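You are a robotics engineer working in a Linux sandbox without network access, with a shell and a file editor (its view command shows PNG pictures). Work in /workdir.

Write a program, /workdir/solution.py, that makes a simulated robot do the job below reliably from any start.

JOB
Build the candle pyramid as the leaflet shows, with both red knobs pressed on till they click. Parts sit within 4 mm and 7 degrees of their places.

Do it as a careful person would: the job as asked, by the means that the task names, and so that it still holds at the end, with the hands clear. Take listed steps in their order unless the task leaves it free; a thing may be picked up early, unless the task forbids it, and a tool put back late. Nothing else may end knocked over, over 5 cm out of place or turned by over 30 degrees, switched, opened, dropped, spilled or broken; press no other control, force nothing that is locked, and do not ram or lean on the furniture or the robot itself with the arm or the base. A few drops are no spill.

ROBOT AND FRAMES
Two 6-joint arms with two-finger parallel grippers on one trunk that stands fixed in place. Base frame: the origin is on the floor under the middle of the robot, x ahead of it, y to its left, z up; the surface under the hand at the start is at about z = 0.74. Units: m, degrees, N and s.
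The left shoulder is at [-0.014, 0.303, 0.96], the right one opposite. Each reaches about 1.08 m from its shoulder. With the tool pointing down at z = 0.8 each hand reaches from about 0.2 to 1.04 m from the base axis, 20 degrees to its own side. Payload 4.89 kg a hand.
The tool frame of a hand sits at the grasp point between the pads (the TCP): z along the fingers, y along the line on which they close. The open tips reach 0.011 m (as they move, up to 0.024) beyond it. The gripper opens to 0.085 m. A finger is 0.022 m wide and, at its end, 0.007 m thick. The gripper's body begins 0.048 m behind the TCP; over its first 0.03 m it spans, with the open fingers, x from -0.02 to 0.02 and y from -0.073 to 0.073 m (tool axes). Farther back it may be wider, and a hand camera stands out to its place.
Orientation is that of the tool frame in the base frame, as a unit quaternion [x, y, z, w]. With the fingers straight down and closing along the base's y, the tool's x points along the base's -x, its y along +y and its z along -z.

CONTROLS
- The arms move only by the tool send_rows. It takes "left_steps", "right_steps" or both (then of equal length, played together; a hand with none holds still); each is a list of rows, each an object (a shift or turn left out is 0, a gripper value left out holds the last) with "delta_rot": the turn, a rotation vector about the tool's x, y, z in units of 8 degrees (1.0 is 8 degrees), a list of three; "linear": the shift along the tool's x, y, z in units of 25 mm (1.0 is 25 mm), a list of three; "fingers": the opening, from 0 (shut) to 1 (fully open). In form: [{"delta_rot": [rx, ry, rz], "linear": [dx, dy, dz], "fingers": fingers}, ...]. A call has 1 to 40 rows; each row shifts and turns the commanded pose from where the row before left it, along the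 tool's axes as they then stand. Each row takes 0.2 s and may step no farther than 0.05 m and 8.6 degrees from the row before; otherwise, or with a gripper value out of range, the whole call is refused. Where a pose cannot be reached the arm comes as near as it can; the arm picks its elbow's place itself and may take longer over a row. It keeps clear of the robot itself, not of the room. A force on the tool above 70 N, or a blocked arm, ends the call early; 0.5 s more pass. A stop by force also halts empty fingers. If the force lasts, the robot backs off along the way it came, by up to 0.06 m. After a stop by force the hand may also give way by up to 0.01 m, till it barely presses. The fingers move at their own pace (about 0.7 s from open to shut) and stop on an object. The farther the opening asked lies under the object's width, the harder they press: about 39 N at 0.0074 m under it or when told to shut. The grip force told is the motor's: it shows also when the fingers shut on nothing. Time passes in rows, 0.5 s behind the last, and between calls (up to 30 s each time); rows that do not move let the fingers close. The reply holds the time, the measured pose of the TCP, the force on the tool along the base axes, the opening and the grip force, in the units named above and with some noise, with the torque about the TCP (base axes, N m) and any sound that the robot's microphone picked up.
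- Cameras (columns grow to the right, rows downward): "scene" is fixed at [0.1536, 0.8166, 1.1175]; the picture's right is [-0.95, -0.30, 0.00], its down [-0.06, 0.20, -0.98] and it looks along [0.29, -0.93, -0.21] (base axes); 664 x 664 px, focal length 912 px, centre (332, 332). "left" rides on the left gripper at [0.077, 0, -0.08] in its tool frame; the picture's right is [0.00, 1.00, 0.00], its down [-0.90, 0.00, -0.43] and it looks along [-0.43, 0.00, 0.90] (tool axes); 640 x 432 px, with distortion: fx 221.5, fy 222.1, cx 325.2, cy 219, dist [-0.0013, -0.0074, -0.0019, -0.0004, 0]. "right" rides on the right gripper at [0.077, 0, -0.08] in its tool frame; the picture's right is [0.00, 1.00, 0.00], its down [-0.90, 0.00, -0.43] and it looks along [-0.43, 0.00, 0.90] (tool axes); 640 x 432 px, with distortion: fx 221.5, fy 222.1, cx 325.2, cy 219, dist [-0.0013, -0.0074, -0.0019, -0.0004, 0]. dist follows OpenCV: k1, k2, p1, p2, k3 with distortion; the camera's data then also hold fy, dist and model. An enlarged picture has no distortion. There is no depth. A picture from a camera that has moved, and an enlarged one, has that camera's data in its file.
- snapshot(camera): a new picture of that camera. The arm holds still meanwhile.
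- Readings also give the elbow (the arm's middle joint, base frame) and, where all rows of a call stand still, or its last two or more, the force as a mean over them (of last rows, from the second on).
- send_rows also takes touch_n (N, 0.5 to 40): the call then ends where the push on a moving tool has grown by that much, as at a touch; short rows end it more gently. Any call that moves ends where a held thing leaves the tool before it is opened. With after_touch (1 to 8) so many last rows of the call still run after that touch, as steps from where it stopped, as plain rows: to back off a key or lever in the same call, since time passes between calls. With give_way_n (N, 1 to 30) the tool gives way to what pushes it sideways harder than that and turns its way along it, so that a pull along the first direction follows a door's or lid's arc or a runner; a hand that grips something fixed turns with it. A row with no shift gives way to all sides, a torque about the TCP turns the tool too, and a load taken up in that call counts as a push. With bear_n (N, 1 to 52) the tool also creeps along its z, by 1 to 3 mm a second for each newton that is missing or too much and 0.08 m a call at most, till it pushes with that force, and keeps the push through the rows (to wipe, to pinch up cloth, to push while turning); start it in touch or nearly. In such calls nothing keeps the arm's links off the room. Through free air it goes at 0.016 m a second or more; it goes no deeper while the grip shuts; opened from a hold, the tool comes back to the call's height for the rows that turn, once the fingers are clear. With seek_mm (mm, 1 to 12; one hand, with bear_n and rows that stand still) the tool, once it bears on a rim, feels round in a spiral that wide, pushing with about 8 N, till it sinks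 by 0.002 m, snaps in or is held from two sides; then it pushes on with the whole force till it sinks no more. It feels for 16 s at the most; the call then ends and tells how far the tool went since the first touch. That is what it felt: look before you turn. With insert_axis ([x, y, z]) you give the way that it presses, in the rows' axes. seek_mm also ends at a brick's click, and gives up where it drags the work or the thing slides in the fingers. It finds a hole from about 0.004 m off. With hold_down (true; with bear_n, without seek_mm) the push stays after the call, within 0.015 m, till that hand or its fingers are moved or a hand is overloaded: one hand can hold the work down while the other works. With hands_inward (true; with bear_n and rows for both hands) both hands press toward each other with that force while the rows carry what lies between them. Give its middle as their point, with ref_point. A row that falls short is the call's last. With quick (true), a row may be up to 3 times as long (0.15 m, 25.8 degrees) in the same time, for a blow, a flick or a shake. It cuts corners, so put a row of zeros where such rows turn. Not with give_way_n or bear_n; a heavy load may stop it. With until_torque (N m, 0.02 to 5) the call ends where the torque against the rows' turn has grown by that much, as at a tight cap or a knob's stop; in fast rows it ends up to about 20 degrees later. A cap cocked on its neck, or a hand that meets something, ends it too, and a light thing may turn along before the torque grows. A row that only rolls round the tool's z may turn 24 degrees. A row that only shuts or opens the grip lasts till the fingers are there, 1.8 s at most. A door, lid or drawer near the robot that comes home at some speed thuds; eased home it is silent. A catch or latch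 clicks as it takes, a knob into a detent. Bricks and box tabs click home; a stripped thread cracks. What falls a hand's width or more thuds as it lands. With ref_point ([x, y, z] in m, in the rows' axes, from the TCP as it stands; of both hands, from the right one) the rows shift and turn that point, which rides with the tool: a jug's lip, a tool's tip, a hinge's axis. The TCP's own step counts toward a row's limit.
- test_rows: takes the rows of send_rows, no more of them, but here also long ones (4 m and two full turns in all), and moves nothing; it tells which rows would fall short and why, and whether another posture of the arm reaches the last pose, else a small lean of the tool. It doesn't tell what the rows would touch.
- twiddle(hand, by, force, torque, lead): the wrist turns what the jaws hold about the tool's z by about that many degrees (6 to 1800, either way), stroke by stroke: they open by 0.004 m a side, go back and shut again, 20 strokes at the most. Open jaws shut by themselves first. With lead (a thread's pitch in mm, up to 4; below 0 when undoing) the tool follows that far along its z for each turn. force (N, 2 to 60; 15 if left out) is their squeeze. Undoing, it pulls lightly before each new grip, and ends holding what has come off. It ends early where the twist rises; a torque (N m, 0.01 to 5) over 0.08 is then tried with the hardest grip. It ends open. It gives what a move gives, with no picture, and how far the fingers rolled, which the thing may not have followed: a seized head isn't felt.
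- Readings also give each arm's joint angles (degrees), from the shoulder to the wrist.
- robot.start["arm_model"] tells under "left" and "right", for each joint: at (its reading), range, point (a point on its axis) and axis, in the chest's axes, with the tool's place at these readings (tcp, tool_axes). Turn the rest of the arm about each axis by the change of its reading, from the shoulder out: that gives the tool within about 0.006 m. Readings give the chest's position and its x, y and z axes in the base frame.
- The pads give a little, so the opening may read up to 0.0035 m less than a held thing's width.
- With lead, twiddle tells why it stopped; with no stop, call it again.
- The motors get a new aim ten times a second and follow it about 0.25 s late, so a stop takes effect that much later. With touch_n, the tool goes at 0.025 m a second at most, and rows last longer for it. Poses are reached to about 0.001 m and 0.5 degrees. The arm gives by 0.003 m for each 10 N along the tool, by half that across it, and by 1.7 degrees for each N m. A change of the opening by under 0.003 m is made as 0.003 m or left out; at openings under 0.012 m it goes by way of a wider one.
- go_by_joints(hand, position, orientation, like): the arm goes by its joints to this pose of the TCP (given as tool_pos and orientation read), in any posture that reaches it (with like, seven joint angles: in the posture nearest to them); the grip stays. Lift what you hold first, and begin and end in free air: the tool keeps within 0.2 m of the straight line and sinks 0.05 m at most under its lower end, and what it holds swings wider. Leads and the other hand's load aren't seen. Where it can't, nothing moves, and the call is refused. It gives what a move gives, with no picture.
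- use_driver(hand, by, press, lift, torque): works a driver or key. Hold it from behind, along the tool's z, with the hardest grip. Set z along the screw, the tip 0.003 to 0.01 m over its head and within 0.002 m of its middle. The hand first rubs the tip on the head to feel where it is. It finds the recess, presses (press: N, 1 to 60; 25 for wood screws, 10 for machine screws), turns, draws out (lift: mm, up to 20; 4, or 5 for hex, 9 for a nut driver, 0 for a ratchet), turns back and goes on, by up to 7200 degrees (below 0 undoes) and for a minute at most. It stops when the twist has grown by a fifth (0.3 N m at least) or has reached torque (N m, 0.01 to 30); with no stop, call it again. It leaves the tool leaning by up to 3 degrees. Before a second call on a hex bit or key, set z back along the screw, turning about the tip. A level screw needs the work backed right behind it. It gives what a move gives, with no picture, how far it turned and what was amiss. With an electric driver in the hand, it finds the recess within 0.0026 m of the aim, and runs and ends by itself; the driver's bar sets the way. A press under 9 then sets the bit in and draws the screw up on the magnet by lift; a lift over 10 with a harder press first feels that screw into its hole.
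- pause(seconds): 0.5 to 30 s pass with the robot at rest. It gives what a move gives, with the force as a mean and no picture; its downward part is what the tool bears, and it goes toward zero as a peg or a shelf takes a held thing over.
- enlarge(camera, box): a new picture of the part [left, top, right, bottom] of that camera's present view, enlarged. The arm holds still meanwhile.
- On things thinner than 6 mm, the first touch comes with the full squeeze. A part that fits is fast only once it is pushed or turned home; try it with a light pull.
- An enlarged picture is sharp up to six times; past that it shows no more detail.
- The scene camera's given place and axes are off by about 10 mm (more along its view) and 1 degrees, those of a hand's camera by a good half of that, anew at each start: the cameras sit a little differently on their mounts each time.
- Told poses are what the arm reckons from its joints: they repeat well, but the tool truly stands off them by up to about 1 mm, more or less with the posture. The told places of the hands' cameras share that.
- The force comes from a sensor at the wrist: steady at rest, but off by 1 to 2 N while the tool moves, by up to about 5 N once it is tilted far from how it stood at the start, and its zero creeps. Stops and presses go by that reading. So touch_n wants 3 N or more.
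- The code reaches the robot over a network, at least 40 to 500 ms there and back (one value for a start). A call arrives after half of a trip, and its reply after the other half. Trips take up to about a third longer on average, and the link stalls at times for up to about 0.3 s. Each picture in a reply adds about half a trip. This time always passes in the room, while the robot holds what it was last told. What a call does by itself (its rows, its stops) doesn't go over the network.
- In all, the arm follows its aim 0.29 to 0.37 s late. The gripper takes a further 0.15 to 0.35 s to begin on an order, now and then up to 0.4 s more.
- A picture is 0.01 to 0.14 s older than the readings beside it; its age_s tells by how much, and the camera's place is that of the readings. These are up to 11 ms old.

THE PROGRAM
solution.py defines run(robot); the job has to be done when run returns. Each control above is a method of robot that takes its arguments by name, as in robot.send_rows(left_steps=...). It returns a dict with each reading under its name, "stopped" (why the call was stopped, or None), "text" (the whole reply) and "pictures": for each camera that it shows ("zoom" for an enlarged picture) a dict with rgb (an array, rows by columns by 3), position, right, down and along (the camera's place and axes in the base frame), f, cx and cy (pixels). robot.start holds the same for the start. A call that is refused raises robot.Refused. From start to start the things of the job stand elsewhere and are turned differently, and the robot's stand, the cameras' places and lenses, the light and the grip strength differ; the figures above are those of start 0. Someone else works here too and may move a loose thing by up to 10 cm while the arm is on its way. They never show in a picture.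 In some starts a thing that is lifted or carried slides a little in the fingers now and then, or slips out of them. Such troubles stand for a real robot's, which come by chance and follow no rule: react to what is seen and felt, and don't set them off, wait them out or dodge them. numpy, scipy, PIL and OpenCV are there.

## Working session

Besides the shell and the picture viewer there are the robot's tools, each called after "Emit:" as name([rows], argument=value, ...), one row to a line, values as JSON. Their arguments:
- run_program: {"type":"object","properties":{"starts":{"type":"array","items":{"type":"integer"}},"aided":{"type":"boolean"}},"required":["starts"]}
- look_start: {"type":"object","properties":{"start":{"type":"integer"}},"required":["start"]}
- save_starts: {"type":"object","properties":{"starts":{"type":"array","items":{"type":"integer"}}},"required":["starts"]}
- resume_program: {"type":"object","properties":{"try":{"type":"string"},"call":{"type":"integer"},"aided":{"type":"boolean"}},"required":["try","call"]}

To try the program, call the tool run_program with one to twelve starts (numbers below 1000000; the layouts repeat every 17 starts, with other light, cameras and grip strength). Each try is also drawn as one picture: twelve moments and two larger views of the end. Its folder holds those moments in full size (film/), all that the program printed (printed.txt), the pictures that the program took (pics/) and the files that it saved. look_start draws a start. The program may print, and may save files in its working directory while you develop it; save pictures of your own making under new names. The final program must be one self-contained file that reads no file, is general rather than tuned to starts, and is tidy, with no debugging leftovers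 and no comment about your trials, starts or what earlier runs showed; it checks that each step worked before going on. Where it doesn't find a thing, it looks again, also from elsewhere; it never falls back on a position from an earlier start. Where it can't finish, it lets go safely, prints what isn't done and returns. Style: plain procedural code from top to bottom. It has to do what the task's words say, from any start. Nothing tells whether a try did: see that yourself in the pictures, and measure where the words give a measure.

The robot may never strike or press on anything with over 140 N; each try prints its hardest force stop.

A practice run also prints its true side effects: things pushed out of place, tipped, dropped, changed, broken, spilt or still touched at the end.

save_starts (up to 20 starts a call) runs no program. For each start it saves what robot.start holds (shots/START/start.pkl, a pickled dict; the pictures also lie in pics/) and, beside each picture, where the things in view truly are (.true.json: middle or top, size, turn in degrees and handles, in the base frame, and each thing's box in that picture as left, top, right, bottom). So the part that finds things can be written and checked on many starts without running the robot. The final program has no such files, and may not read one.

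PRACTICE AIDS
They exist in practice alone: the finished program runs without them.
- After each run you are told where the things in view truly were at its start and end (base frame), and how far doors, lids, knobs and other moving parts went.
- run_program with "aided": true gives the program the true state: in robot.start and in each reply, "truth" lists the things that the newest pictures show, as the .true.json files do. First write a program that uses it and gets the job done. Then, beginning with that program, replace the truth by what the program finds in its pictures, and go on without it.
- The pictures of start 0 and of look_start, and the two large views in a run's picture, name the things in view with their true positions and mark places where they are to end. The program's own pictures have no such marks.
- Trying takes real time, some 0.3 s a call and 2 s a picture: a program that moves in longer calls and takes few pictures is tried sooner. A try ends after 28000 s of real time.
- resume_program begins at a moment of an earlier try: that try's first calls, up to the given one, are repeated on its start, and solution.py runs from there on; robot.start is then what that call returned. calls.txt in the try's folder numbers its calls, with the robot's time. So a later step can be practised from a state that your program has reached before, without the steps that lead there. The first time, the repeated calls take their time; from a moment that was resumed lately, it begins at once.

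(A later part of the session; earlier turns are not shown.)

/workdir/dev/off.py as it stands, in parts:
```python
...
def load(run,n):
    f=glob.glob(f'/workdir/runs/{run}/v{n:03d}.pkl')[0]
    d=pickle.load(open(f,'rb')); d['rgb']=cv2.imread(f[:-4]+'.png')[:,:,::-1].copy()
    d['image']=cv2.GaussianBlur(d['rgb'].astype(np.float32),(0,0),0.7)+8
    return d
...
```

Emit:
run_program(starts=[102,103,104,105,106,107,108,109,110])

```text
start 102: the program ran to its end; ended at 84 s after 43 calls; force stops 0; side effects: none; picture: runs/009_start102/film.png
truly, at the start (base frame, m): pyramid base middle [0.518, -0.315, 0.751], turned 41.0 degrees; thin candle middle [0.442, -0.045, 0.778], turned -90.0 degrees; thin candle middle [0.442, -0.115, 0.778], turned -90.0 degrees; thin candle middle [0.498, -0.045, 0.778], turned -90.0 degrees; thin candle middle [0.498, -0.115, 0.778], turned -90.0 degrees; turned pillar middle [0.555, -0.02, 0.814], turned -90.0 degrees; turned pillar middle [0.555, -0.14, 0.814], turned -90.0 degrees; wooden tree middle [0.302, -0.012, 0.752], turned 87.0 degrees; wooden snowman middle [0.652, -0.155, 0.751], turned 86.0 degrees; thin spindle middle [0.555, -0.08, 0.817], turned -90.0 degrees; white turntable middle [0.435, -0.535, 0.767], turned -90.0 degrees; green beam middle [0.352, -0.575, 0.764], turned -90.0 degrees; vane wheel middle [0.531, -0.691, 0.778], turned 93.0 degrees; round knob middle [0.395, -0.618, 0.768], turned 126.0 degrees; round knob middle [0.345, -0.697, 0.768], turned -114.0 degrees; large peg board middle [0.47, -0.605, 0.749], turned -90.0 degrees
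truly, at the end (base frame, m): pyramid base middle [0.518, -0.315, 0.751], turned 41.0 degrees; thin candle middle [0.442, -0.045, 0.778], turned -90.0 degrees; thin candle middle [0.442, -0.115, 0.778], turned -90.0 degrees; thin candle middle [0.498, -0.045, 0.778], turned -90.0 degrees; thin candle middle [0.498, -0.115, 0.778], turned -90.0 degrees; turned pillar middle [0.555, -0.02, 0.814], turned -90.0 degrees; turned pillar middle [0.555, -0.14, 0.814], turned -90.0 degrees; wooden tree middle [0.302, -0.012, 0.752], turned 87.0 degrees; wooden snowman middle [0.652, -0.155, 0.751], turned 86.0 degrees; thin spindle middle [0.555, -0.08, 0.817], turned -90.0 degrees; white turntable middle [0.435, -0.535, 0.767], turned -90.0 degrees; green beam middle [0.352, -0.575, 0.764], turned -90.0 degrees; vane wheel middle [0.531, -0.691, 0.778], turned 93.0 degrees; round knob middle [0.395, -0.618, 0.768], turned 126.0 degrees; round knob middle [0.345, -0.697, 0.768], turned -114.0 degrees; large peg board middle [0.47, -0.605, 0.749], turned -90.0 degrees

start 103: the program ran to its end; ended at 88 s after 45 calls; force stops 0; side effects: none; picture: runs/009_start103/film.png
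truly, at the start (base frame, m): pyramid base middle [0.639, 0.068, 0.751], turned -53.0 degrees; thin candle middle [0.429, 0.209, 0.778], turned -45.0 degrees; thin candle middle [0.478, 0.159, 0.778], turned -45.0 degrees; thin candle middle [0.469, 0.248, 0.778], turned -45.0 degrees; thin candle middle [0.518, 0.198, 0.778], turned -45.0 degrees; turned pillar middle [0.492, 0.306, 0.814], turned -45.0 degrees; turned pillar middle [0.576, 0.22, 0.814], turned -45.0 degrees; wooden tree middle [0.388, 0.169, 0.778], turned -45.0 degrees; wooden snowman middle [0.437, 0.119, 0.777], turned -45.0 degrees; thin spindle middle [0.534, 0.263, 0.817], turned -45.0 degrees; white turntable middle [0.772, -0.127, 0.767], turned -48.0 degrees; green beam middle [0.737, -0.213, 0.764], turned -48.0 degrees; vane wheel middle [0.968, -0.19, 0.778], turned -121.0 degrees; round knob middle [0.816, -0.229, 0.768], turned 132.0 degrees; round knob middle [0.816, -0.311, 0.768], turned -80.0 degrees; large peg board middle [0.845, -0.156, 0.749], turned -48.0 degrees
truly, at the end (base frame, m): pyramid base middle [0.639, 0.068, 0.751], turned -53.0 degrees; thin candle middle [0.429, 0.209, 0.778], turned -45.0 degrees; thin candle middle [0.478, 0.159, 0.778], turned -45.0 degrees; thin candle middle [0.469, 0.248, 0.778], turned -45.0 degrees; thin candle middle [0.518, 0.198, 0.778], turned -45.0 degrees; turned pillar middle [0.492, 0.306, 0.814], turned -45.0 degrees; turned pillar middle [0.576, 0.22, 0.814], turned -45.0 degrees; wooden tree middle [0.388, 0.169, 0.778], turned -45.0 degrees; wooden snowman middle [0.437, 0.119, 0.777], turned -45.0 degrees; thin spindle middle [0.534, 0.263, 0.817], turned -45.0 degrees; white turntable middle [0.772, -0.127, 0.767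], turned -48.0 degrees; green beam middle [0.737, -0.213, 0.764], turned -48.0 degrees; vane wheel middle [0.968, -0.19, 0.778], turned -121.0 degrees; round knob middle [0.816, -0.229, 0.768], turned 132.0 degrees; round knob middle [0.816, -0.311, 0.768], turned -80.0 degrees; green t-shirt middle [0.614, 0.416, 0.775], its own corners (two of the hem, then the upper outer ends) [[0.56, 0.332, 0.742], [0.634, 0.386, 0.741], [0.715, 0.417, 0.741], [0.521, 0.461, 0.741]], the middle of its top edge [0.655, 0.512, 0.748], 22% lying open

start 104: the program ran to its end; ended at 84 s after 45 calls; force stops 0; side effects: none; picture: runs/009_start104/film.png
truly, at the start (base frame, m): pyramid base middle [0.729, 0.023, 0.751], turned -48.0 degrees; thin candle middle [0.521, 0.175, 0.778], turned -45.0 degrees; thin candle middle [0.571, 0.125, 0.778], turned -45.0 degrees; thin candle middle [0.561, 0.214, 0.778], turned -45.0 degrees; thin candle middle [0.61, 0.165, 0.778], turned -45.0 degrees; turned pillar middle [0.583, 0.272, 0.814], turned -45.0 degrees; turned pillar middle [0.668, 0.187, 0.814], turned -45.0 degrees; wooden tree middle [0.497, 0.008, 0.751], turned -58.0 degrees; wooden snowman middle [0.664, 0.111, 0.758], turned 53.0 degrees; thin spindle middle [0.626, 0.23, 0.817], turned -45.0 degrees; white turntable middle [0.865, -0.159, 0.767], turned -38.0 degrees; green beam middle [0.845, -0.248, 0.764], turned -38.0 degrees; vane wheel middle [1.057, -0.205, 0.778], turned 145.0 degrees; round knob middle [0.926, -0.251, 0.768], turned 142.0 degrees; round knob middle [0.953, -0.282, 0.768], turned -46.0 degrees; green t-shirt middle [0.72, 0.381, 0.775], its own corners (two of the hem, then the upper outer ends) [[0.667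, 0.297, 0.742], [0.74, 0.35, 0.741], [0.821, 0.382, 0.741], [0.627, 0.426, 0.741]], the middle of its top edge [0.762, 0.477, 0.748], 22% lying open
truly, at the end (base frame, m): pyramid base middle [0.729, 0.023, 0.751], turned -48.0 degrees; thin candle middle [0.521, 0.175, 0.778], turned -45.0 degrees; thin candle middle [0.571, 0.125, 0.778], turned -45.0 degrees; thin candle middle [0.561, 0.214, 0.778], turned -45.0 degrees; thin candle middle [0.61, 0.165, 0.778], turned -45.0 degrees; turned pillar middle [0.583, 0.272, 0.814], turned -45.0 degrees; turned pillar middle [0.668, 0.187, 0.814], turned -45.0 degrees; wooden tree middle [0.497, 0.008, 0.751], turned -58.0 degrees; wooden snowman middle [0.664, 0.111, 0.758], turned 53.0 degrees; thin spindle middle [0.626, 0.23, 0.817], turned -45.0 degrees; white turntable middle [0.865, -0.159, 0.767], turned -38.0 degrees; green beam middle [0.845, -0.248, 0.764], turned -38.0 degrees; vane wheel middle [1.057, -0.205, 0.778], turned 145.0 degrees; round knob middle [0.926, -0.251, 0.768], turned 142.0 degrees; round knob middle [0.953, -0.282, 0.768], turned -46.0 degrees

start 105: the program ran to its end; ended at 93 s after 45 calls; force stops 0; side effects: none; picture: runs/009_start105/film.png
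truly, at the start (base frame, m): pyramid base middle [0.751, 0.036, 0.751], turned 139.0 degrees; thin candle middle [0.503, 0.161, 0.778], turned -46.0 degrees; thin candle middle [0.551, 0.111, 0.778], turned -46.0 degrees; thin candle middle [0.543, 0.2, 0.778], turned -46.0 degrees; thin candle middle [0.591, 0.15, 0.778], turned -46.0 degrees; turned pillar middle [0.566, 0.258, 0.814], turned -46.0 degrees; turned pillar middle [0.65, 0.172, 0.814], turned -46.0 degrees; wooden tree middle [0.361, 0.117, 0.751], turned -65.0 degrees; wooden snowman middle [0.511, 0.071, 0.777], turned -46.0 degrees; thin spindle middle [0.608, 0.215, 0.817], turned -46.0 degrees; white turntable middle [0.804, -0.187, 0.767], turned -41.0 degrees; green beam middle [0.789, -0.289, 0.764], turned 134.0 degrees; vane wheel middle [0.95, -0.198, 0.778], turned -41.0 degrees; round knob middle [0.86, -0.282, 0.768], turned 139.0 degrees; round knob middle [0.905, -0.322, 0.768], turned 139.0 degrees; green t-shirt middle [0.685, 0.345, 0.775], its own corners (two of the hem, then the upper outer ends) [[0.631, 0.261, 0.742], [0.705, 0.315, 0.741], [0.786, 0.346, 0.741], [0.592, 0.39, 0.741]], the middle of its top edge [0.726, 0.442, 0.748], 22% lying open
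truly, at the end (base frame, m): pyramid base middle [0.751, 0.036, 0.751], turned 139.0 degrees; thin candle middle [0.503, 0.161, 0.778], turned -46.0 degrees; thin candle middle [0.551, 0.111, 0.778], turned -46.0 degrees; thin candle middle [0.543, 0.2, 0.778], turned -46.0 degrees; thin candle middle [0.591, 0.15, 0.778], turned -46.0 degrees; turned pillar middle [0.566, 0.258, 0.814], turned -46.0 degrees; turned pillar middle [0.65, 0.172, 0.814], turned -46.0 degrees; wooden tree middle [0.361, 0.117, 0.751], turned -65.0 degrees; wooden snowman middle [0.511, 0.071, 0.777], turned -46.0 degrees; thin spindle middle [0.608, 0.215, 0.817], turned -46.0 degrees; white turntable middle [0.804, -0.187, 0.767], turned -41.0 degrees; green beam middle [0.789, -0.289, 0.764], turned 134.0 degrees; vane wheel middle [0.95, -0.198, 0.778], turned -41.0 degrees; round knob middle [0.86, -0.282, 0.768], turned 139.0 degrees; round knob middle [0.905, -0.322, 0.768], turned 139.0 degrees

start 106: the program ran to its end; ended at 100 s after 43 calls; force stops 0; side effects: none; picture: runs/009_start106/film.png
truly, at the start (base frame, m): pyramid base middle [0.51, -0.359, 0.751], turned -73.0 degrees; thin candle middle [0.441, -0.095, 0.778], turned -94.0 degrees; thin candle middle [0.436, -0.165, 0.778], turned -94.0 degrees; thin candle middle [0.497, -0.099, 0.778], turned -94.0 degrees; thin candle middle [0.492, -0.168, 0.778], turned -94.0 degrees; turned pillar middle [0.555, -0.077, 0.814], turned -94.0 degrees; turned pillar middle [0.548, -0.197, 0.814], turned -94.0 degrees; wooden tree middle [0.52, -0.001, 0.751], turned -45.0 degrees; wooden snowman middle [0.299, -0.033, 0.751], turned -106.0 degrees; thin spindle middle [0.551,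 -0.137, 0.817], turned -94.0 degrees; white turntable middle [0.435, -0.585, 0.767], turned -90.0 degrees; green beam middle [0.352, -0.625, 0.764], turned -90.0 degrees; vane wheel middle [0.533, -0.766, 0.778], turned -15.0 degrees; round knob middle [0.4, -0.69, 0.768], turned 90.0 degrees; round knob middle [0.366, -0.773, 0.768], turned -167.0 degrees; small peg board middle [0.467, -0.132, 0.749], turned -94.0 degrees
truly, at the end (base frame, m): pyramid base middle [0.51, -0.359, 0.751], turned -73.0 degrees; thin candle middle [0.441, -0.095, 0.778], turned -94.0 degrees; thin candle middle [0.436, -0.165, 0.778], turned -94.0 degrees; thin candle middle [0.497, -0.099, 0.778], turned -94.0 degrees; thin candle middle [0.492, -0.168, 0.778], turned -94.0 degrees; turned pillar middle [0.555, -0.077, 0.814], turned -94.0 degrees; turned pillar middle [0.548, -0.197, 0.814], turned -94.0 degrees; wooden tree middle [0.52, -0.001, 0.751], turned -45.0 degrees; wooden snowman middle [0.299, -0.033, 0.751], turned -106.0 degrees; thin spindle middle [0.551, -0.137, 0.817], turned -94.0 degrees; white turntable middle [0.435, -0.585, 0.767], turned -90.0 degrees; green beam middle [0.352, -0.625, 0.764], turned -90.0 degrees; vane wheel middle [0.533, -0.766, 0.778], turned -15.0 degrees; round knob middle [0.4, -0.69, 0.768], turned 90.0 degrees; round knob middle [0.366, -0.773, 0.768], turned -167.0 degrees; large peg board middle [0.47, -0.655, 0.749], turned -90.0 degrees

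start 107: the program ran to its end; ended at 100 s after 43 calls; force stops 0; side effects: none; picture: runs/009_start107/film.png
truly, at the start (base frame, m): pyramid base middle [0.63, 0.21, 0.751], turned -50.0 degrees; thin candle middle [0.422, 0.365, 0.778], turned -49.0 degrees; thin candle middle [0.468, 0.312, 0.778], turned -49.0 degrees; thin candle middle [0.464, 0.402, 0.778], turned -49.0 degrees; thin candle middle [0.51, 0.349, 0.778], turned -49.0 degrees; turned pillar middle [0.49, 0.458, 0.814], turned -49.0 degrees; turned pillar middle [0.57, 0.368, 0.814], turned -49.0 degrees; wooden tree middle [0.345, 0.252, 0.752], turned 146.0 degrees; wooden snowman middle [0.489, 0.189, 0.751], turned 82.0 degrees; thin spindle middle [0.53, 0.413, 0.817], turned -49.0 degrees; white turntable middle [0.761, 0.01, 0.767], turned -38.0 degrees; green beam middle [0.741, -0.08, 0.764], turned -38.0 degrees; vane wheel middle [0.907, 0.007, 0.778], turned -38.0 degrees; round knob middle [0.875, -0.117, 0.768], turned -163.0 degrees; round knob middle [0.855, -0.172, 0.768], turned 86.0 degrees; green t-shirt middle [0.614, 0.558, 0.775], its own corners (two of the hem, then the upper outer ends) [[0.56, 0.473, 0.742], [0.634, 0.527, 0.741], [0.715, 0.558, 0.741], [0.521, 0.602, 0.741]], the middle of its top edge [0.655, 0.654, 0.748], 22% lying open
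truly, at the end (base frame, m): pyramid base middle [0.63, 0.21, 0.751], turned -50.0 degrees; thin candle middle [0.422, 0.365, 0.778], turned -49.0 degrees; thin candle middle [0.468, 0.312, 0.778], turned -49.0 degrees; thin candle middle [0.464, 0.402, 0.778], turned -49.0 degrees; thin candle middle [0.51, 0.349, 0.778], turned -49.0 degrees; turned pillar middle [0.49, 0.458, 0.814], turned -49.0 degrees; turned pillar middle [0.57, 0.368, 0.814], turned -49.0 degrees; wooden tree middle [0.345, 0.252, 0.752], turned 146.0 degrees; wooden snowman middle [0.489, 0.189, 0.751], turned 82.0 degrees; thin spindle middle [0.53, 0.413, 0.817], turned -49.0 degrees; white turntable middle [0.761, 0.01, 0.767], turned -38.0 degrees; green beam middle [0.741, -0.08, 0.764], turned -38.0 degrees; vane wheel middle [0.907, 0.007, 0.778], turned -38.0 degrees; round knob middle [0.875, -0.117, 0.768], turned -163.0 degrees; round knob middle [0.855, -0.172, 0.768], turned 86.0 degrees; desk lamp middle [0.736, -0.651, 1.088], turned -135.0 degrees

start 108: the program ran to its end; ended at 92 s after 45 calls; force stops 0; side effects: none; picture: runs/009_start108/film.png
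truly, at the start (base frame, m): pyramid base middle [0.676, 0.07, 0.751], turned 62.0 degrees; thin candle middle [0.39, 0.191, 0.778], turned -46.0 degrees; thin candle middle [0.439, 0.141, 0.778], turned -46.0 degrees; thin candle middle [0.43, 0.23, 0.778], turned -46.0 degrees; thin candle middle [0.479, 0.18, 0.778], turned -46.0 degrees; turned pillar middle [0.454, 0.288, 0.814], turned -46.0 degrees; turned pillar middle [0.538, 0.202, 0.814], turned -46.0 degrees; wooden tree middle [0.471, 0.04, 0.752], turned -140.0 degrees; wooden snowman middle [0.509, 0.055, 0.752], turned 54.0 degrees; thin spindle middle [0.496, 0.245, 0.817], turned -46.0 degrees; white turntable middle [0.782, -0.123, 0.767], turned -49.0 degrees; green beam middle [0.746, -0.208, 0.764], turned -49.0 degrees; vane wheel middle [0.996, -0.181, 0.778], turned -164.0 degrees; round knob middle [0.825, -0.225, 0.768], turned 131.0 degrees; round knob middle [0.846, -0.286, 0.768], turned -121.0 degrees; green t-shirt middle [0.614, 0.416, 0.775], its own corners (two of the hem, then the upper outer ends) [[0.56, 0.332, 0.742], [0.634, 0.386, 0.741], [0.715, 0.417, 0.741], [0.521, 0.461, 0.741]], the middle of its top edge [0.655, 0.512, 0.748], 22% lying open
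truly, at the end (base frame, m): pyramid base middle [0.676, 0.07, 0.751], turned 62.0 degrees; thin candle middle [0.39, 0.191, 0.778], turned -46.0 degrees; thin candle middle [0.439, 0.141, 0.778], turned -46.0 degrees; thin candle middle [0.43, 0.23, 0.778], turned -46.0 degrees; thin candle middle [0.479, 0.18, 0.778], turned -46.0 degrees; turned pillar middle [0.454, 0.288, 0.814], turned -46.0 degrees; turned pillar middle [0.538, 0.202, 0.814], turned -46.0 degrees; wooden tree middle [0.471, 0.04, 0.752], turned -140.0 degrees; wooden snowman middle [0.509, 0.055, 0.752], turned 54.0 degrees; thin spindle middle [0.496, 0.245, 0.817], turned -46.0 degrees; white turntable middle [0.782, -0.123, 0.767], turned -49.0 degrees; green beam middle [0.746, -0.208, 0.764], turned -49.0 degrees; vane wheel middle [0.996, -0.181, 0.778], turned -164.0 degrees; round knob middle [0.825, -0.225, 0.768], turned 131.0 degrees; round knob middle [0.846, -0.286, 0.768], turned -121.0 degrees; green t-shirt middle [0.614, 0.416, 0.775], its own corners (two of the hem, then the upper outer ends) [[0.56, 0.332, 0.742], [0.634, 0.386, 0.741], [0.715, 0.417, 0.741], [0.521, 0.461, 0.741]], the middle of its top edge [0.655, 0.512, 0.748], 22% lying open

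start 109: the program ran to its end; ended at 93 s after 45 calls; force stops 0; side effects: none; picture: runs/009_start109/film.png
truly, at the start (base frame, m): pyramid base middle [0.715, 0.106, 0.751], turned 58.0 degrees; thin candle middle [0.464, 0.242, 0.778], turned -45.0 degrees; thin candle middle [0.514, 0.193, 0.778], turned -45.0 degrees; thin candle middle [0.504, 0.282, 0.778], turned -45.0 degrees; thin candle middle [0.553, 0.232, 0.778], turned -45.0 degrees; turned pillar middle [0.526, 0.34, 0.814], turned -45.0 degrees; turned pillar middle [0.611, 0.255, 0.814], turned -45.0 degrees; wooden tree middle [0.42, 0.09, 0.751], turned 155.0 degrees; wooden snowman middle [0.321, 0.182, 0.752], turned 13.0 degrees; thin spindle middle [0.569, 0.297, 0.817], turned -45.0 degrees; white turntable middle [0.81, -0.085, 0.767], turned -45.0 degrees; green beam middle [0.78, -0.172, 0.764], turned -45.0 degrees; vane wheel middle [0.955, -0.104, 0.778], turned -45.0 degrees; round knob middle [0.916, -0.233, 0.768], turned 111.0 degrees; round knob middle [0.882, -0.261, 0.768], turned 32.0 degrees; green t-shirt middle [0.65, 0.451, 0.775], its own corners (two of the hem, then the upper outer ends) [[0.596, 0.367, 0.742], [0.669, 0.421, 0.741], [0.75, 0.452, 0.741], [0.556, 0.496, 0.741]], the middle of its top edge [0.691, 0.548, 0.748], 22% lying open
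truly, at the end (base frame, m): pyramid base middle [0.715, 0.106, 0.751], turned 58.0 degrees; thin candle middle [0.464, 0.242, 0.778], turned -45.0 degrees; thin candle middle [0.514, 0.193, 0.778], turned -45.0 degrees; thin candle middle [0.504, 0.282, 0.778], turned -45.0 degrees; thin candle middle [0.553, 0.232, 0.778], turned -45.0 degrees; turned pillar middle [0.526, 0.34, 0.814], turned -45.0 degrees; turned pillar middle [0.611, 0.255, 0.814], turned -45.0 degrees; wooden tree middle [0.42, 0.09, 0.751], turned 155.0 degrees; wooden snowman middle [0.321, 0.182, 0.752], turned 13.0 degrees; thin spindle middle [0.569, 0.297, 0.817], turned -45.0 degrees; white turntable middle [0.81, -0.085, 0.767], turned -45.0 degrees; green beam middle [0.78, -0.172, 0.764], turned -45.0 degrees; vane wheel middle [0.955, -0.104, 0.778], turned -45.0 degrees; round knob middle [0.916, -0.233, 0.768], turned 111.0 degrees; round knob middle [0.882, -0.261, 0.768], turned 32.0 degrees; green t-shirt middle [0.65, 0.451, 0.775], its own corners (two of the hem, then the upper outer ends) [[0.596, 0.367, 0.742], [0.669, 0.421, 0.741], [0.75, 0.452, 0.741], [0.556, 0.496, 0.741]], the middle of its top edge [0.691, 0.548, 0.748], 22% lying open

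start 110: the program ran to its end; ended at 80 s after 45 calls; force stops 0; side effects: none; picture: runs/009_start110/film.png
truly, at the start (base frame, m): pyramid base middle [0.651, 0.062, 0.751], turned -158.0 degrees; thin candle middle [0.401, 0.214, 0.778], turned -48.0 degrees; thin candle middle [0.448, 0.162, 0.778], turned -48.0 degrees; thin candle middle [0.443, 0.252, 0.778], turned -48.0 degrees; thin candle middle [0.49, 0.199, 0.778], turned -48.0 degrees; turned pillar middle [0.469, 0.308, 0.814], turned -48.0 degrees; turned pillar middle [0.549, 0.218, 0.814], turned -48.0 degrees; wooden tree middle [0.565, 0.315, 0.753], turned 130.0 degrees; wooden snowman middle [0.465, 0.045, 0.751], turned 44.0 degrees; thin spindle middle [0.509, 0.263, 0.817], turned -48.0 degrees; white turntable middle [0.772, -0.126, 0.767], turned -55.0 degrees; green beam middle [0.789, -0.301, 0.764], turned 129.0 degrees; vane wheel middle [0.911, -0.171, 0.778], turned -55.0 degrees; round knob middle [0.804, -0.232, 0.768], turned 125.0 degrees; round knob middle [0.859, -0.28, 0.768], turned -155.0 degrees; green t-shirt middle [0.614, 0.416, 0.775], its own corners (two of the hem, then the upper outer ends) [[0.56, 0.332, 0.742], [0.634, 0.386, 0.741], [0.715, 0.417, 0.741], [0.521, 0.461, 0.741]], the middle of its top edge [0.655, 0.512, 0.748], 22% lying open
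truly, at the end (base frame, m): pyramid base middle [0.651, 0.062, 0.751], turned -158.0 degrees; thin candle middle [0.401, 0.214, 0.778], turned -48.0 degrees; thin candle middle [0.448, 0.162, 0.778], turned -48.0 degrees; thin candle middle [0.443, 0.252, 0.778], turned -48.0 degrees; thin candle middle [0.49, 0.199, 0.778], turned -48.0 degrees; turned pillar middle [0.469, 0.308, 0.814], turned -48.0 degrees; turned pillar middle [0.549, 0.218, 0.814], turned -48.0 degrees; wooden tree middle [0.565, 0.315, 0.753], turned 130.0 degrees; wooden snowman middle [0.465, 0.045, 0.751], turned 44.0 degrees; thin spindle middle [0.509, 0.263, 0.817], turned -48.0 degrees; white turntable middle [0.772, -0.126, 0.767], turned -55.0 degrees; green beam middle [0.789, -0.301, 0.764], turned 129.0 degrees; vane wheel middle [0.911, -0.171, 0.778], turned -55.0 degrees; round knob middle [0.804, -0.232, 0.768], turned 125.0 degrees; round knob middle [0.859, -0.28, 0.768], turned -155.0 degrees; green t-shirt middle [0.614, 0.416, 0.775], its own corners (two of the hem, then the upper outer ends) [[0.56, 0.332, 0.742], [0.634, 0.386, 0.741], [0.715, 0.417, 0.741], [0.521, 0.461, 0.741]], the middle of its top edge [0.655, 0.512, 0.748], 22% lying open
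```

```bash
cd /workdir; grep -h mount runs/009*/log.txt | cut -c1-150; python3 - <<'E'
import json,glob
seen={}
for f in sorted(glob.glob('/workdir/shots/*/pics/*.true.json')):
    for t in json.load(open(f))['things']:
        if t['name'] not in ('pyramid base','thin candle','turned pillar','wooden tree','wooden snowman','thin spindle','white turntable','green beam','vane wheel','round knob','green t-shirt'):
            seen.setdefault(t['name'],{})[int(f.split('/')[3])%17]=(t.get('centre'),t.get('size'),t.get('yaw'))
for k,v in seen.items(): print(k,list(v.items())[:3], len(v))
E
```

```text
[25|24] mount right [-3.7736  1.276   2.3238] [-0.4905 -0.0247 -0.1716] [ 0.5184 -0.3148  0.76  ] 40.4828 0.8365
[66|64] mount left [4.4636 6.8063 7.1608] [ 0.1096  0.4074 -0.042 ] [ 0.5189 -0.3148  0.7606] 40.6971 0.9651
[27|28] mount right [-2.3121  0.5377 -4.7593] [ 0.208   0.342  -0.3019] [0.6387 0.0683 0.7592] 126.9728 0.7496
[70|66] mount left [1.7997 4.8062 7.3115] [ 0.0014  0.1933 -0.0023] [0.6388 0.0686 0.7605] 127.0892 0.875
[27|28] mount right [ 4.1613  0.5275 12.6674] [0.4473 0.0338 0.5194] [0.7293 0.0223 0.7597] 131.9296 0.7569
[67|65] mount left [ 4.4598 -1.2614  4.0297] [ 0.0541  0.0984 -0.1499] [0.7296 0.0222 0.7602] 131.8431 0.7254
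[28|28] mount right [-3.4775 -5.3357 -2.6145] [-0.5267  0.3351  0.6213] [0.7513 0.036  0.7601] 138.8877 0.7836
[74|69] mount left [ 0.4554 -4.3473 -3.6795] [ 0.0523 -0.0762 -0.1608] [0.7514 0.0366 0.7586] 139.1261 0.9166
[31|29] mount right [-0.7455  0.6911 -4.6386] [-0.5862 -0.0395 -0.1863] [ 0.5101 -0.3589  0.7597] 106.9091 0.9363
[77|69] mount left [ 4.4038  2.3602 -1.4525] [-0.4333 -0.2403 -0.3951] [ 0.51   -0.3592  0.7602] 107.0026 1.4676
[32|31] mount right [ 2.258  -2.802  -8.1178] [-0.0301 -0.0804  0.3099] [0.6303 0.2099 0.7609] 130.2724 1.0342
[79|72] mount left [-1.1494 -2.5275 -2.3154] [-0.702   0.1125  0.1264] [0.6298 0.21   0.7599] 130.226 0.6133
[28|30] mount right [ 1.0586 -0.5324  4.4867] [ 0.0021  0.0682 -0.1248] [0.6759 0.0707 0.7604] 61.5953 0.8169
[73|72] mount left [-0.9733  5.5972  3.8411] [-0.2065 -0.1367 -0.1867] [0.6758 0.0701 0.76  ] 61.8787 0.8371
[29|29] mount right [-1.2083 -0.4883  0.6281] [0.0631 0.0761 0.0028] [0.7153 0.1069 0.7602] 58.0271 0.8825
[74|72] mount left [0.708  4.9212 8.3922] [-0.3941  0.0358 -0.1172] [0.7153 0.1057 0.76  ] 57.9297 0.8237
[24|25] mount right [-1.8911  2.0482 -5.2829] [-0.1417 -0.1782  0.3203] [0.6516 0.0621 0.7598] 22.3777 0.954
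[64|63] mount left [ 2.5831 -6.656   1.3132] [ 0.3777 -0.0074 -0.1562] [0.6512 0.0622 0.7597] 22.2116 0.6625
small peg board [(0, ([0.47, -0.08, 0.749], [0.17, 0.23, 0.018], -90.0)), (2, ([0.566, 0.17, 0.749], [0.17, 0.23, 0.018], -45.0)), (3, ([0.547, 0.156, 0.749], [0.17, 0.23, 0.018], -46.0))] 5
```

Emit:
run_program(starts=[111,112,113,114,115,116,117,118])

```text
start 111: the program ran to its end; ended at 89 s after 45 calls; force stops 0; side effects: none; picture: runs/010_start111/film.png
truly, at the start (base frame, m): pyramid base middle [0.682, 0.018, 0.751], turned -40.0 degrees; thin candle middle [0.463, 0.185, 0.778], turned -44.0 degrees; thin candle middle [0.513, 0.136, 0.778], turned -44.0 degrees; thin candle middle [0.502, 0.225, 0.778], turned -44.0 degrees; thin candle middle [0.552, 0.177, 0.778], turned -44.0 degrees; turned pillar middle [0.524, 0.284, 0.814], turned -44.0 degrees; turned pillar middle [0.61, 0.2, 0.814], turned -44.0 degrees; wooden tree middle [0.565, 0.061, 0.751], turned -2.0 degrees; wooden snowman middle [0.474, 0.095, 0.777], turned -44.0 degrees; thin spindle middle [0.567, 0.242, 0.817], turned -44.0 degrees; white turntable middle [0.811, -0.156, 0.767], turned -48.0 degrees; green beam middle [0.776, -0.241, 0.764], turned -48.0 degrees; vane wheel middle [1.004, -0.221, 0.778], turned 148.0 degrees; round knob middle [0.845, -0.242, 0.768], turned -47.0 degrees; round knob middle [0.895, -0.302, 0.768], turned 132.0 degrees; green t-shirt middle [0.65, 0.381, 0.775], its own corners (two of the hem, then the upper outer ends) [[0.596, 0.297, 0.742], [0.669, 0.35, 0.741], [0.75, 0.382, 0.741], [0.556, 0.426, 0.741]], the middle of its top edge [0.691, 0.477, 0.748], 22% lying open
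truly, at the end (base frame, m): pyramid base middle [0.682, 0.018, 0.751], turned -40.0 degrees; thin candle middle [0.463, 0.185, 0.778], turned -44.0 degrees; thin candle middle [0.513, 0.136, 0.778], turned -44.0 degrees; thin candle middle [0.502, 0.225, 0.778], turned -44.0 degrees; thin candle middle [0.552, 0.177, 0.778], turned -44.0 degrees; turned pillar middle [0.524, 0.284, 0.814], turned -44.0 degrees; turned pillar middle [0.61, 0.2, 0.814], turned -44.0 degrees; wooden tree middle [0.565, 0.061, 0.751], turned -2.0 degrees; wooden snowman middle [0.474, 0.095, 0.777], turned -44.0 degrees; thin spindle middle [0.567, 0.242, 0.817], turned -44.0 degrees; white turntable middle [0.811, -0.156, 0.767], turned -48.0 degrees; green beam middle [0.776, -0.241, 0.764], turned -48.0 degrees; vane wheel middle [1.004, -0.221, 0.778], turned 148.0 degrees; round knob middle [0.845, -0.242, 0.768], turned -47.0 degrees; round knob middle [0.895, -0.302, 0.768], turned 132.0 degrees; green t-shirt middle [0.65, 0.381, 0.775], its own corners (two of the hem, then the upper outer ends) [[0.596, 0.297, 0.742], [0.669, 0.35, 0.741], [0.75, 0.382, 0.741], [0.556, 0.426, 0.741]], the middle of its top edge [0.691, 0.477, 0.748], 22% lying open

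start 112: the program ran to its end; ended at 82 s after 45 calls; force stops 0; side effects: none; picture: runs/010_start112/film.png
truly, at the start (base frame, m): pyramid base middle [0.642, 0.056, 0.751], turned -33.0 degrees; thin candle middle [0.436, 0.244, 0.778], turned -47.0 degrees; thin candle middle [0.484, 0.193, 0.778], turned -47.0 degrees; thin candle middle [0.476, 0.283, 0.778], turned -47.0 degrees; thin candle middle [0.524, 0.232, 0.778], turned -47.0 degrees; turned pillar middle [0.5, 0.34, 0.814], turned -47.0 degrees; turned pillar middle [0.583, 0.253, 0.814], turned -47.0 degrees; wooden tree middle [0.324, 0.158, 0.751], turned -32.0 degrees; wooden snowman middle [0.518, 0.07, 0.751], turned -152.0 degrees; thin spindle middle [0.542, 0.296, 0.817], turned -47.0 degrees; white turntable middle [0.771, -0.131, 0.767], turned -45.0 degrees; green beam middle [0.741, -0.218, 0.764], turned -45.0 degrees; vane wheel middle [0.977, -0.187, 0.778], turned -90.0 degrees; round knob middle [0.821, -0.23, 0.768], turned 135.0 degrees; round knob middle [0.855, -0.331, 0.768], turned -101.0 degrees; green t-shirt middle [0.614, 0.416, 0.775], its own corners (two of the hem, then the upper outer ends) [[0.56, 0.332, 0.742], [0.634, 0.386, 0.741], [0.715, 0.417, 0.741], [0.521, 0.461, 0.741]], the middle of its top edge [0.655, 0.512, 0.748], 22% lying open
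truly, at the end (base frame, m): pyramid base middle [0.642, 0.056, 0.751], turned -33.0 degrees; thin candle middle [0.436, 0.244, 0.778], turned -47.0 degrees; thin candle middle [0.484, 0.193, 0.778], turned -47.0 degrees; thin candle middle [0.476, 0.283, 0.778], turned -47.0 degrees; thin candle middle [0.524, 0.232, 0.778], turned -47.0 degrees; turned pillar middle [0.5, 0.34, 0.814], turned -47.0 degrees; turned pillar middle [0.583, 0.253, 0.814], turned -47.0 degrees; wooden tree middle [0.324, 0.158, 0.751], turned -32.0 degrees; wooden snowman middle [0.518, 0.07, 0.751], turned -152.0 degrees; thin spindle middle [0.542, 0.296, 0.817], turned -47.0 degrees; white turntable middle [0.771, -0.131, 0.767], turned -45.0 degrees; green beam middle [0.741, -0.218, 0.764], turned -45.0 degrees; vane wheel middle [0.977, -0.187, 0.778], turned -90.0 degrees; round knob middle [0.821, -0.23, 0.768], turned 135.0 degrees; round knob middle [0.855, -0.331, 0.768], turned -101.0 degrees; green t-shirt middle [0.614, 0.416, 0.775], its own corners (two of the hem, then the upper outer ends) [[0.56, 0.332, 0.742], [0.634, 0.386, 0.741], [0.715, 0.417, 0.741], [0.521, 0.461, 0.741]], the middle of its top edge [0.655, 0.512, 0.748], 22% lying open

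start 113: the program ran to its end; ended at 87 s after 45 calls; force stops 0; side effects: none; picture: runs/010_start113/film.png
truly, at the start (base frame, m): pyramid base middle [0.746, 0.06, 0.751], turned 56.0 degrees; thin candle middle [0.484, 0.216, 0.778], turned -57.0 degrees; thin candle middle [0.523, 0.157, 0.778], turned -57.0 degrees; thin candle middle [0.531, 0.247, 0.778], turned -57.0 degrees; thin candle middle [0.57, 0.188, 0.778], turned -57.0 degrees; turned pillar middle [0.565, 0.299, 0.814], turned -57.0 degrees; turned pillar middle [0.631, 0.199, 0.814], turned -57.0 degrees; wooden tree middle [0.567, 0.066, 0.751], turned 32.0 degrees; wooden snowman middle [0.374, 0.109, 0.751], turned -51.0 degrees; thin spindle middle [0.598, 0.249, 0.817], turned -57.0 degrees; white turntable middle [0.827, -0.141, 0.767], turned -45.0 degrees; green beam middle [0.797, -0.228, 0.764], turned -45.0 degrees; vane wheel middle [1.044, -0.199, 0.778], turned -128.0 degrees; round knob middle [0.955, -0.1, 0.768], turned -23.0 degrees; round knob middle [0.873, -0.32, 0.768], turned -139.0 degrees; green t-shirt middle [0.685, 0.416, 0.775], its own corners (two of the hem, then the upper outer ends) [[0.631, 0.332, 0.742], [0.705, 0.386, 0.741], [0.786, 0.417, 0.741], [0.592, 0.461, 0.741]], the middle of its top edge [0.726, 0.512, 0.748], 22% lying open
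truly, at the end (base frame, m): pyramid base middle [0.746, 0.06, 0.751], turned 56.0 degrees; thin candle middle [0.484, 0.216, 0.778], turned -57.0 degrees; thin candle middle [0.523, 0.157, 0.778], turned -57.0 degrees; thin candle middle [0.531, 0.247, 0.778], turned -57.0 degrees; thin candle middle [0.57, 0.188, 0.778], turned -57.0 degrees; turned pillar middle [0.565, 0.299, 0.814], turned -57.0 degrees; turned pillar middle [0.631, 0.199, 0.814], turned -57.0 degrees; wooden tree middle [0.567, 0.066, 0.751], turned 32.0 degrees; wooden snowman middle [0.374, 0.109, 0.751], turned -51.0 degrees; thin spindle middle [0.598, 0.249, 0.817], turned -57.0 degrees; white turntable middle [0.827, -0.141, 0.767], turned -45.0 degrees; green beam middle [0.797, -0.228, 0.764], turned -45.0 degrees; vane wheel middle [1.044, -0.199, 0.778], turned -128.0 degrees; round knob middle [0.955, -0.1, 0.768], turned -23.0 degrees; round knob middle [0.873, -0.32, 0.768], turned -139.0 degrees; green t-shirt middle [0.685, 0.416, 0.775], its own corners (two of the hem, then the upper outer ends) [[0.631, 0.332, 0.742], [0.705, 0.386, 0.741], [0.786, 0.417, 0.741], [0.592, 0.461, 0.741]], the middle of its top edge [0.726, 0.512, 0.748], 22% lying open

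start 114: the program ran to its end; ended at 92 s after 45 calls; force stops 0; side effects: none; picture: runs/010_start114/film.png
truly, at the start (base frame, m): pyramid base middle [0.627, 0.047, 0.751], turned 151.0 degrees; thin candle middle [0.415, 0.21, 0.778], turned -45.0 degrees; thin candle middle [0.465, 0.161, 0.778], turned -45.0 degrees; thin candle middle [0.455, 0.25, 0.778], turned -45.0 degrees; thin candle middle [0.504, 0.2, 0.778], turned -45.0 degrees; turned pillar middle [0.477, 0.308, 0.814], turned -45.0 degrees; turned pillar middle [0.562, 0.223, 0.814], turned -45.0 degrees; wooden tree middle [0.299, 0.136, 0.751], turned -37.0 degrees; wooden snowman middle [0.346, 0.081, 0.751], turned 163.0 degrees; thin spindle middle [0.52, 0.265, 0.817], turned -45.0 degrees; white turntable middle [0.763, -0.14, 0.767], turned -46.0 degrees; green beam middle [0.732, -0.227, 0.764], turned -46.0 degrees; vane wheel middle [0.908, -0.162, 0.778], turned -46.0 degrees; round knob middle [0.811, -0.24, 0.768], turned 134.0 degrees; round knob middle [0.854, -0.282, 0.768], turned 134.0 degrees; green t-shirt middle [0.614, 0.416, 0.775], its own corners (two of the hem, then the upper outer ends) [[0.56, 0.332, 0.742], [0.634, 0.386, 0.741], [0.715, 0.417, 0.741], [0.521, 0.461, 0.741]], the middle of its top edge [0.655, 0.512, 0.748], 22% lying open
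truly, at the end (base frame, m): pyramid base middle [0.627, 0.047, 0.751], turned 151.0 degrees; thin candle middle [0.415, 0.21, 0.778], turned -45.0 degrees; thin candle middle [0.465, 0.161, 0.778], turned -45.0 degrees; thin candle middle [0.455, 0.25, 0.778], turned -45.0 degrees; thin candle middle [0.504, 0.2, 0.778], turned -45.0 degrees; turned pillar middle [0.477, 0.308, 0.814], turned -45.0 degrees; turned pillar middle [0.562, 0.223, 0.814], turned -45.0 degrees; wooden tree middle [0.299, 0.136, 0.751], turned -37.0 degrees; wooden snowman middle [0.346, 0.081, 0.751], turned 163.0 degrees; thin spindle middle [0.52, 0.265, 0.817], turned -45.0 degrees; white turntable middle [0.763, -0.14, 0.767], turned -46.0 degrees; green beam middle [0.732, -0.227, 0.764], turned -46.0 degrees; vane wheel middle [0.908, -0.162, 0.778], turned -46.0 degrees; round knob middle [0.811, -0.24, 0.768], turned 134.0 degrees; round knob middle [0.854, -0.282, 0.768], turned 134.0 degrees; green t-shirt middle [0.614, 0.416, 0.775], its own corners (two of the hem, then the upper outer ends) [[0.56, 0.332, 0.742], [0.634, 0.386, 0.741], [0.715, 0.417, 0.741], [0.521, 0.461, 0.741]], the middle of its top edge [0.655, 0.512, 0.748], 22% lying open

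start 115: the program ran to its end; ended at 67 s after 43 calls; force stops 0; side effects: none; picture: runs/010_start115/film.png
truly, at the start (base frame, m): pyramid base middle [0.483, -0.324, 0.751], turned 46.0 degrees; thin candle middle [0.427, -0.048, 0.778], turned -85.0 degrees; thin candle middle [0.433, -0.117, 0.778], turned -85.0 degrees; thin candle middle [0.483, -0.043, 0.778], turned -85.0 degrees; thin candle middle [0.489, -0.113, 0.778], turned -85.0 degrees; turned pillar middle [0.538, -0.014, 0.814], turned -85.0 degrees; turned pillar middle [0.547, -0.133, 0.814], turned -85.0 degrees; wooden tree middle [0.37, -0.052, 0.778], turned -85.0 degrees; wooden snowman middle [0.376, -0.122, 0.777], turned -85.0 degrees; thin spindle middle [0.542, -0.073, 0.817], turned -85.0 degrees; white turntable middle [0.435, -0.535, 0.767], turned -90.0 degrees; green beam middle [0.352, -0.575, 0.764], turned -90.0 degrees; vane wheel middle [0.523, -0.652, 0.778], turned -90.0 degrees; round knob middle [0.415, -0.658, 0.768], turned -15.0 degrees; round knob middle [0.356, -0.711, 0.768], turned 115.0 degrees; large peg board middle [0.47, -0.605, 0.749], turned -90.0 degrees
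truly, at the end (base frame, m): pyramid base middle [0.483, -0.324, 0.751], turned 46.0 degrees; thin candle middle [0.427, -0.048, 0.778], turned -85.0 degrees; thin candle middle [0.433, -0.117, 0.778], turned -85.0 degrees; thin candle middle [0.483, -0.043, 0.778], turned -85.0 degrees; thin candle middle [0.489, -0.113, 0.778], turned -85.0 degrees; turned pillar middle [0.538, -0.014, 0.814], turned -85.0 degrees; turned pillar middle [0.547, -0.133, 0.814], turned -85.0 degrees; wooden tree middle [0.37, -0.052, 0.778], turned -85.0 degrees; wooden snowman middle [0.376, -0.122, 0.777], turned -85.0 degrees; thin spindle middle [0.542, -0.073, 0.817], turned -85.0 degrees; white turntable middle [0.435, -0.535, 0.767], turned -90.0 degrees; green beam middle [0.352, -0.575, 0.764], turned -90.0 degrees; vane wheel middle [0.523, -0.652, 0.778], turned -90.0 degrees; round knob middle [0.415, -0.658, 0.768], turned -15.0 degrees; round knob middle [0.356, -0.711, 0.768], turned 115.0 degrees; small peg board middle [0.458, -0.08, 0.749], turned -85.0 degrees

start 116: the program ran to its end; ended at 82 s after 45 calls; force stops 0; side effects: none; picture: runs/010_start116/film.png
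truly, at the start (base frame, m): pyramid base middle [0.668, 0.152, 0.751], turned -115.0 degrees; thin candle middle [0.448, 0.322, 0.778], turned -53.0 degrees; thin candle middle [0.49, 0.266, 0.778], turned -53.0 degrees; thin candle middle [0.493, 0.355, 0.778], turned -53.0 degrees; thin candle middle [0.535, 0.299, 0.778], turned -53.0 degrees; turned pillar middle [0.524, 0.409, 0.814], turned -53.0 degrees; turned pillar middle [0.596, 0.313, 0.814], turned -53.0 degrees; wooden tree middle [0.403, 0.288, 0.778], turned -53.0 degrees; wooden snowman middle [0.525, 0.146, 0.751], turned 41.0 degrees; thin spindle middle [0.56, 0.361, 0.817], turned -53.0 degrees; white turntable middle [0.792, -0.035, 0.767], turned -45.0 degrees; green beam middle [0.762, -0.122, 0.764], turned -45.0 degrees; vane wheel middle [1.002, -0.081, 0.778], turned 46.0 degrees; round knob middle [0.841, -0.134, 0.768], turned 135.0 degrees; round knob middle [0.868, -0.241, 0.768], turned 129.0 degrees; small peg board middle [0.492, 0.31, 0.749], turned -53.0 degrees
truly, at the end (base frame, m): pyramid base middle [0.668, 0.152, 0.751], turned -115.0 degrees; thin candle middle [0.448, 0.322, 0.778], turned -53.0 degrees; thin candle middle [0.49, 0.266, 0.778], turned -53.0 degrees; thin candle middle [0.493, 0.355, 0.778], turned -53.0 degrees; thin candle middle [0.535, 0.299, 0.778], turned -53.0 degrees; turned pillar middle [0.524, 0.409, 0.814], turned -53.0 degrees; turned pillar middle [0.596, 0.313, 0.814], turned -53.0 degrees; wooden tree middle [0.403, 0.288, 0.778], turned -53.0 degrees; wooden snowman middle [0.525, 0.146, 0.751], turned 41.0 degrees; thin spindle middle [0.56, 0.361, 0.817], turned -53.0 degrees; white turntable middle [0.792, -0.035, 0.767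], turned -45.0 degrees; green beam middle [0.762, -0.122, 0.764], turned -45.0 degrees; vane wheel middle [1.002, -0.081, 0.778], turned 46.0 degrees; round knob middle [0.841, -0.134, 0.768], turned 135.0 degrees; round knob middle [0.868, -0.241, 0.768], turned 129.0 degrees; green t-shirt middle [0.65, 0.522, 0.775], its own corners (two of the hem, then the upper outer ends) [[0.596, 0.438, 0.742], [0.669, 0.492, 0.741], [0.75, 0.523, 0.741], [0.556, 0.567, 0.741]], the middle of its top edge [0.691, 0.618, 0.748], 22% lying open

start 117: the program ran to its end; ended at 83 s after 45 calls; force stops 0; side effects: none; picture: runs/010_start117/film.png
truly, at the start (base frame, m): pyramid base middle [0.631, 0.053, 0.751], turned -127.0 degrees; thin candle middle [0.419, 0.212, 0.778], turned -44.0 degrees; thin candle middle [0.469, 0.164, 0.778], turned -44.0 degrees; thin candle middle [0.457, 0.252, 0.778], turned -44.0 degrees; thin candle middle [0.508, 0.204, 0.778], turned -44.0 degrees; turned pillar middle [0.478, 0.311, 0.814], turned -44.0 degrees; turned pillar middle [0.565, 0.228, 0.814], turned -44.0 degrees; wooden tree middle [0.331, 0.276, 0.752], turned 82.0 degrees; wooden snowman middle [0.383, 0.045, 0.751], turned -53.0 degrees; thin spindle middle [0.522, 0.27, 0.817], turned -44.0 degrees; white turntable middle [0.747, -0.143, 0.767], turned -36.0 degrees; green beam middle [0.73, -0.233, 0.764], turned -36.0 degrees; vane wheel middle [0.893, -0.141, 0.778], turned -36.0 degrees; round knob middle [0.81, -0.233, 0.768], turned 144.0 degrees; round knob middle [0.872, -0.298, 0.768], turned -5.0 degrees; green t-shirt middle [0.614, 0.416, 0.775], its own corners (two of the hem, then the upper outer ends) [[0.56,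 0.332, 0.742], [0.634, 0.386, 0.741], [0.715, 0.417, 0.741], [0.521, 0.461, 0.741]], the middle of its top edge [0.655, 0.512, 0.748], 22% lying open
truly, at the end (base frame, m): pyramid base middle [0.631, 0.053, 0.751], turned -127.0 degrees; thin candle middle [0.419, 0.212, 0.778], turned -44.0 degrees; thin candle middle [0.469, 0.164, 0.778], turned -44.0 degrees; thin candle middle [0.457, 0.252, 0.778], turned -44.0 degrees; thin candle middle [0.508, 0.204, 0.778], turned -44.0 degrees; turned pillar middle [0.478, 0.311, 0.814], turned -44.0 degrees; turned pillar middle [0.565, 0.228, 0.814], turned -44.0 degrees; wooden tree middle [0.331, 0.276, 0.752], turned 82.0 degrees; wooden snowman middle [0.383, 0.045, 0.751], turned -53.0 degrees; thin spindle middle [0.522, 0.27, 0.817], turned -44.0 degrees; white turntable middle [0.747, -0.143, 0.767], turned -36.0 degrees; green beam middle [0.73, -0.233, 0.764], turned -36.0 degrees; vane wheel middle [0.893, -0.141, 0.778], turned -36.0 degrees; round knob middle [0.81, -0.233, 0.768], turned 144.0 degrees; round knob middle [0.872, -0.298, 0.768], turned -5.0 degrees; green t-shirt middle [0.614, 0.416, 0.775], its own corners (two of the hem, then the upper outer ends) [[0.56, 0.332, 0.742], [0.634, 0.386, 0.741], [0.715, 0.417, 0.741], [0.521, 0.461, 0.741]], the middle of its top edge [0.655, 0.512, 0.748], 22% lying open

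start 118: the program ran to its end; ended at 82 s after 45 calls; force stops 0; side effects: none; picture: runs/010_start118/film.png
truly, at the start (base frame, m): pyramid base middle [0.65, 0.023, 0.751], turned -45.0 degrees; thin candle middle [0.401, 0.197, 0.778], turned -48.0 degrees; thin candle middle [0.448, 0.144, 0.778], turned -48.0 degrees; thin candle middle [0.443, 0.234, 0.778], turned -48.0 degrees; thin candle middle [0.489, 0.182, 0.778], turned -48.0 degrees; turned pillar middle [0.469, 0.29, 0.814], turned -48.0 degrees; turned pillar middle [0.549, 0.201, 0.814], turned -48.0 degrees; wooden tree middle [0.514, 0.066, 0.752], turned 101.0 degrees; wooden snowman middle [0.301, 0.244, 0.751], turned 37.0 degrees; thin spindle middle [0.509, 0.246, 0.817], turned -48.0 degrees; white turntable middle [0.748, -0.143, 0.767], turned -44.0 degrees; green beam middle [0.719, -0.23, 0.764], turned -44.0 degrees; vane wheel middle [0.915, -0.182, 0.778], turned -133.0 degrees; round knob middle [0.817, -0.321, 0.768], turned -65.0 degrees; round knob middle [0.798, -0.239, 0.768], turned 46.0 degrees; green t-shirt middle [0.614, 0.416, 0.775], its own corners (two of the hem, then the upper outer ends) [[0.56, 0.332, 0.742], [0.634, 0.386, 0.741], [0.715, 0.417, 0.741], [0.521, 0.461, 0.741]], the middle of its top edge [0.655, 0.512, 0.748], 22% lying open
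truly, at the end (base frame, m): pyramid base middle [0.65, 0.023, 0.751], turned -45.0 degrees; thin candle middle [0.401, 0.197, 0.778], turned -48.0 degrees; thin candle middle [0.448, 0.144, 0.778], turned -48.0 degrees; thin candle middle [0.443, 0.234, 0.778], turned -48.0 degrees; thin candle middle [0.489, 0.182, 0.778], turned -48.0 degrees; turned pillar middle [0.469, 0.29, 0.814], turned -48.0 degrees; turned pillar middle [0.549, 0.201, 0.814], turned -48.0 degrees; wooden tree middle [0.514, 0.066, 0.752], turned 101.0 degrees; wooden snowman middle [0.301, 0.244, 0.751], turned 37.0 degrees; thin spindle middle [0.509, 0.246, 0.817], turned -48.0 degrees; white turntable middle [0.748, -0.143, 0.767], turned -44.0 degrees; green beam middle [0.719, -0.23, 0.764], turned -44.0 degrees; vane wheel middle [0.915, -0.182, 0.778], turned -133.0 degrees; round knob middle [0.817, -0.321, 0.768], turned -65.0 degrees; round knob middle [0.798, -0.239, 0.768], turned 46.0 degrees; green t-shirt middle [0.614, 0.416, 0.775], its own corners (two of the hem, then the upper outer ends) [[0.56, 0.332, 0.742], [0.634, 0.386, 0.741], [0.715, 0.417, 0.741], [0.521, 0.461, 0.741]], the middle of its top edge [0.655, 0.512, 0.748], 22% lying open
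```

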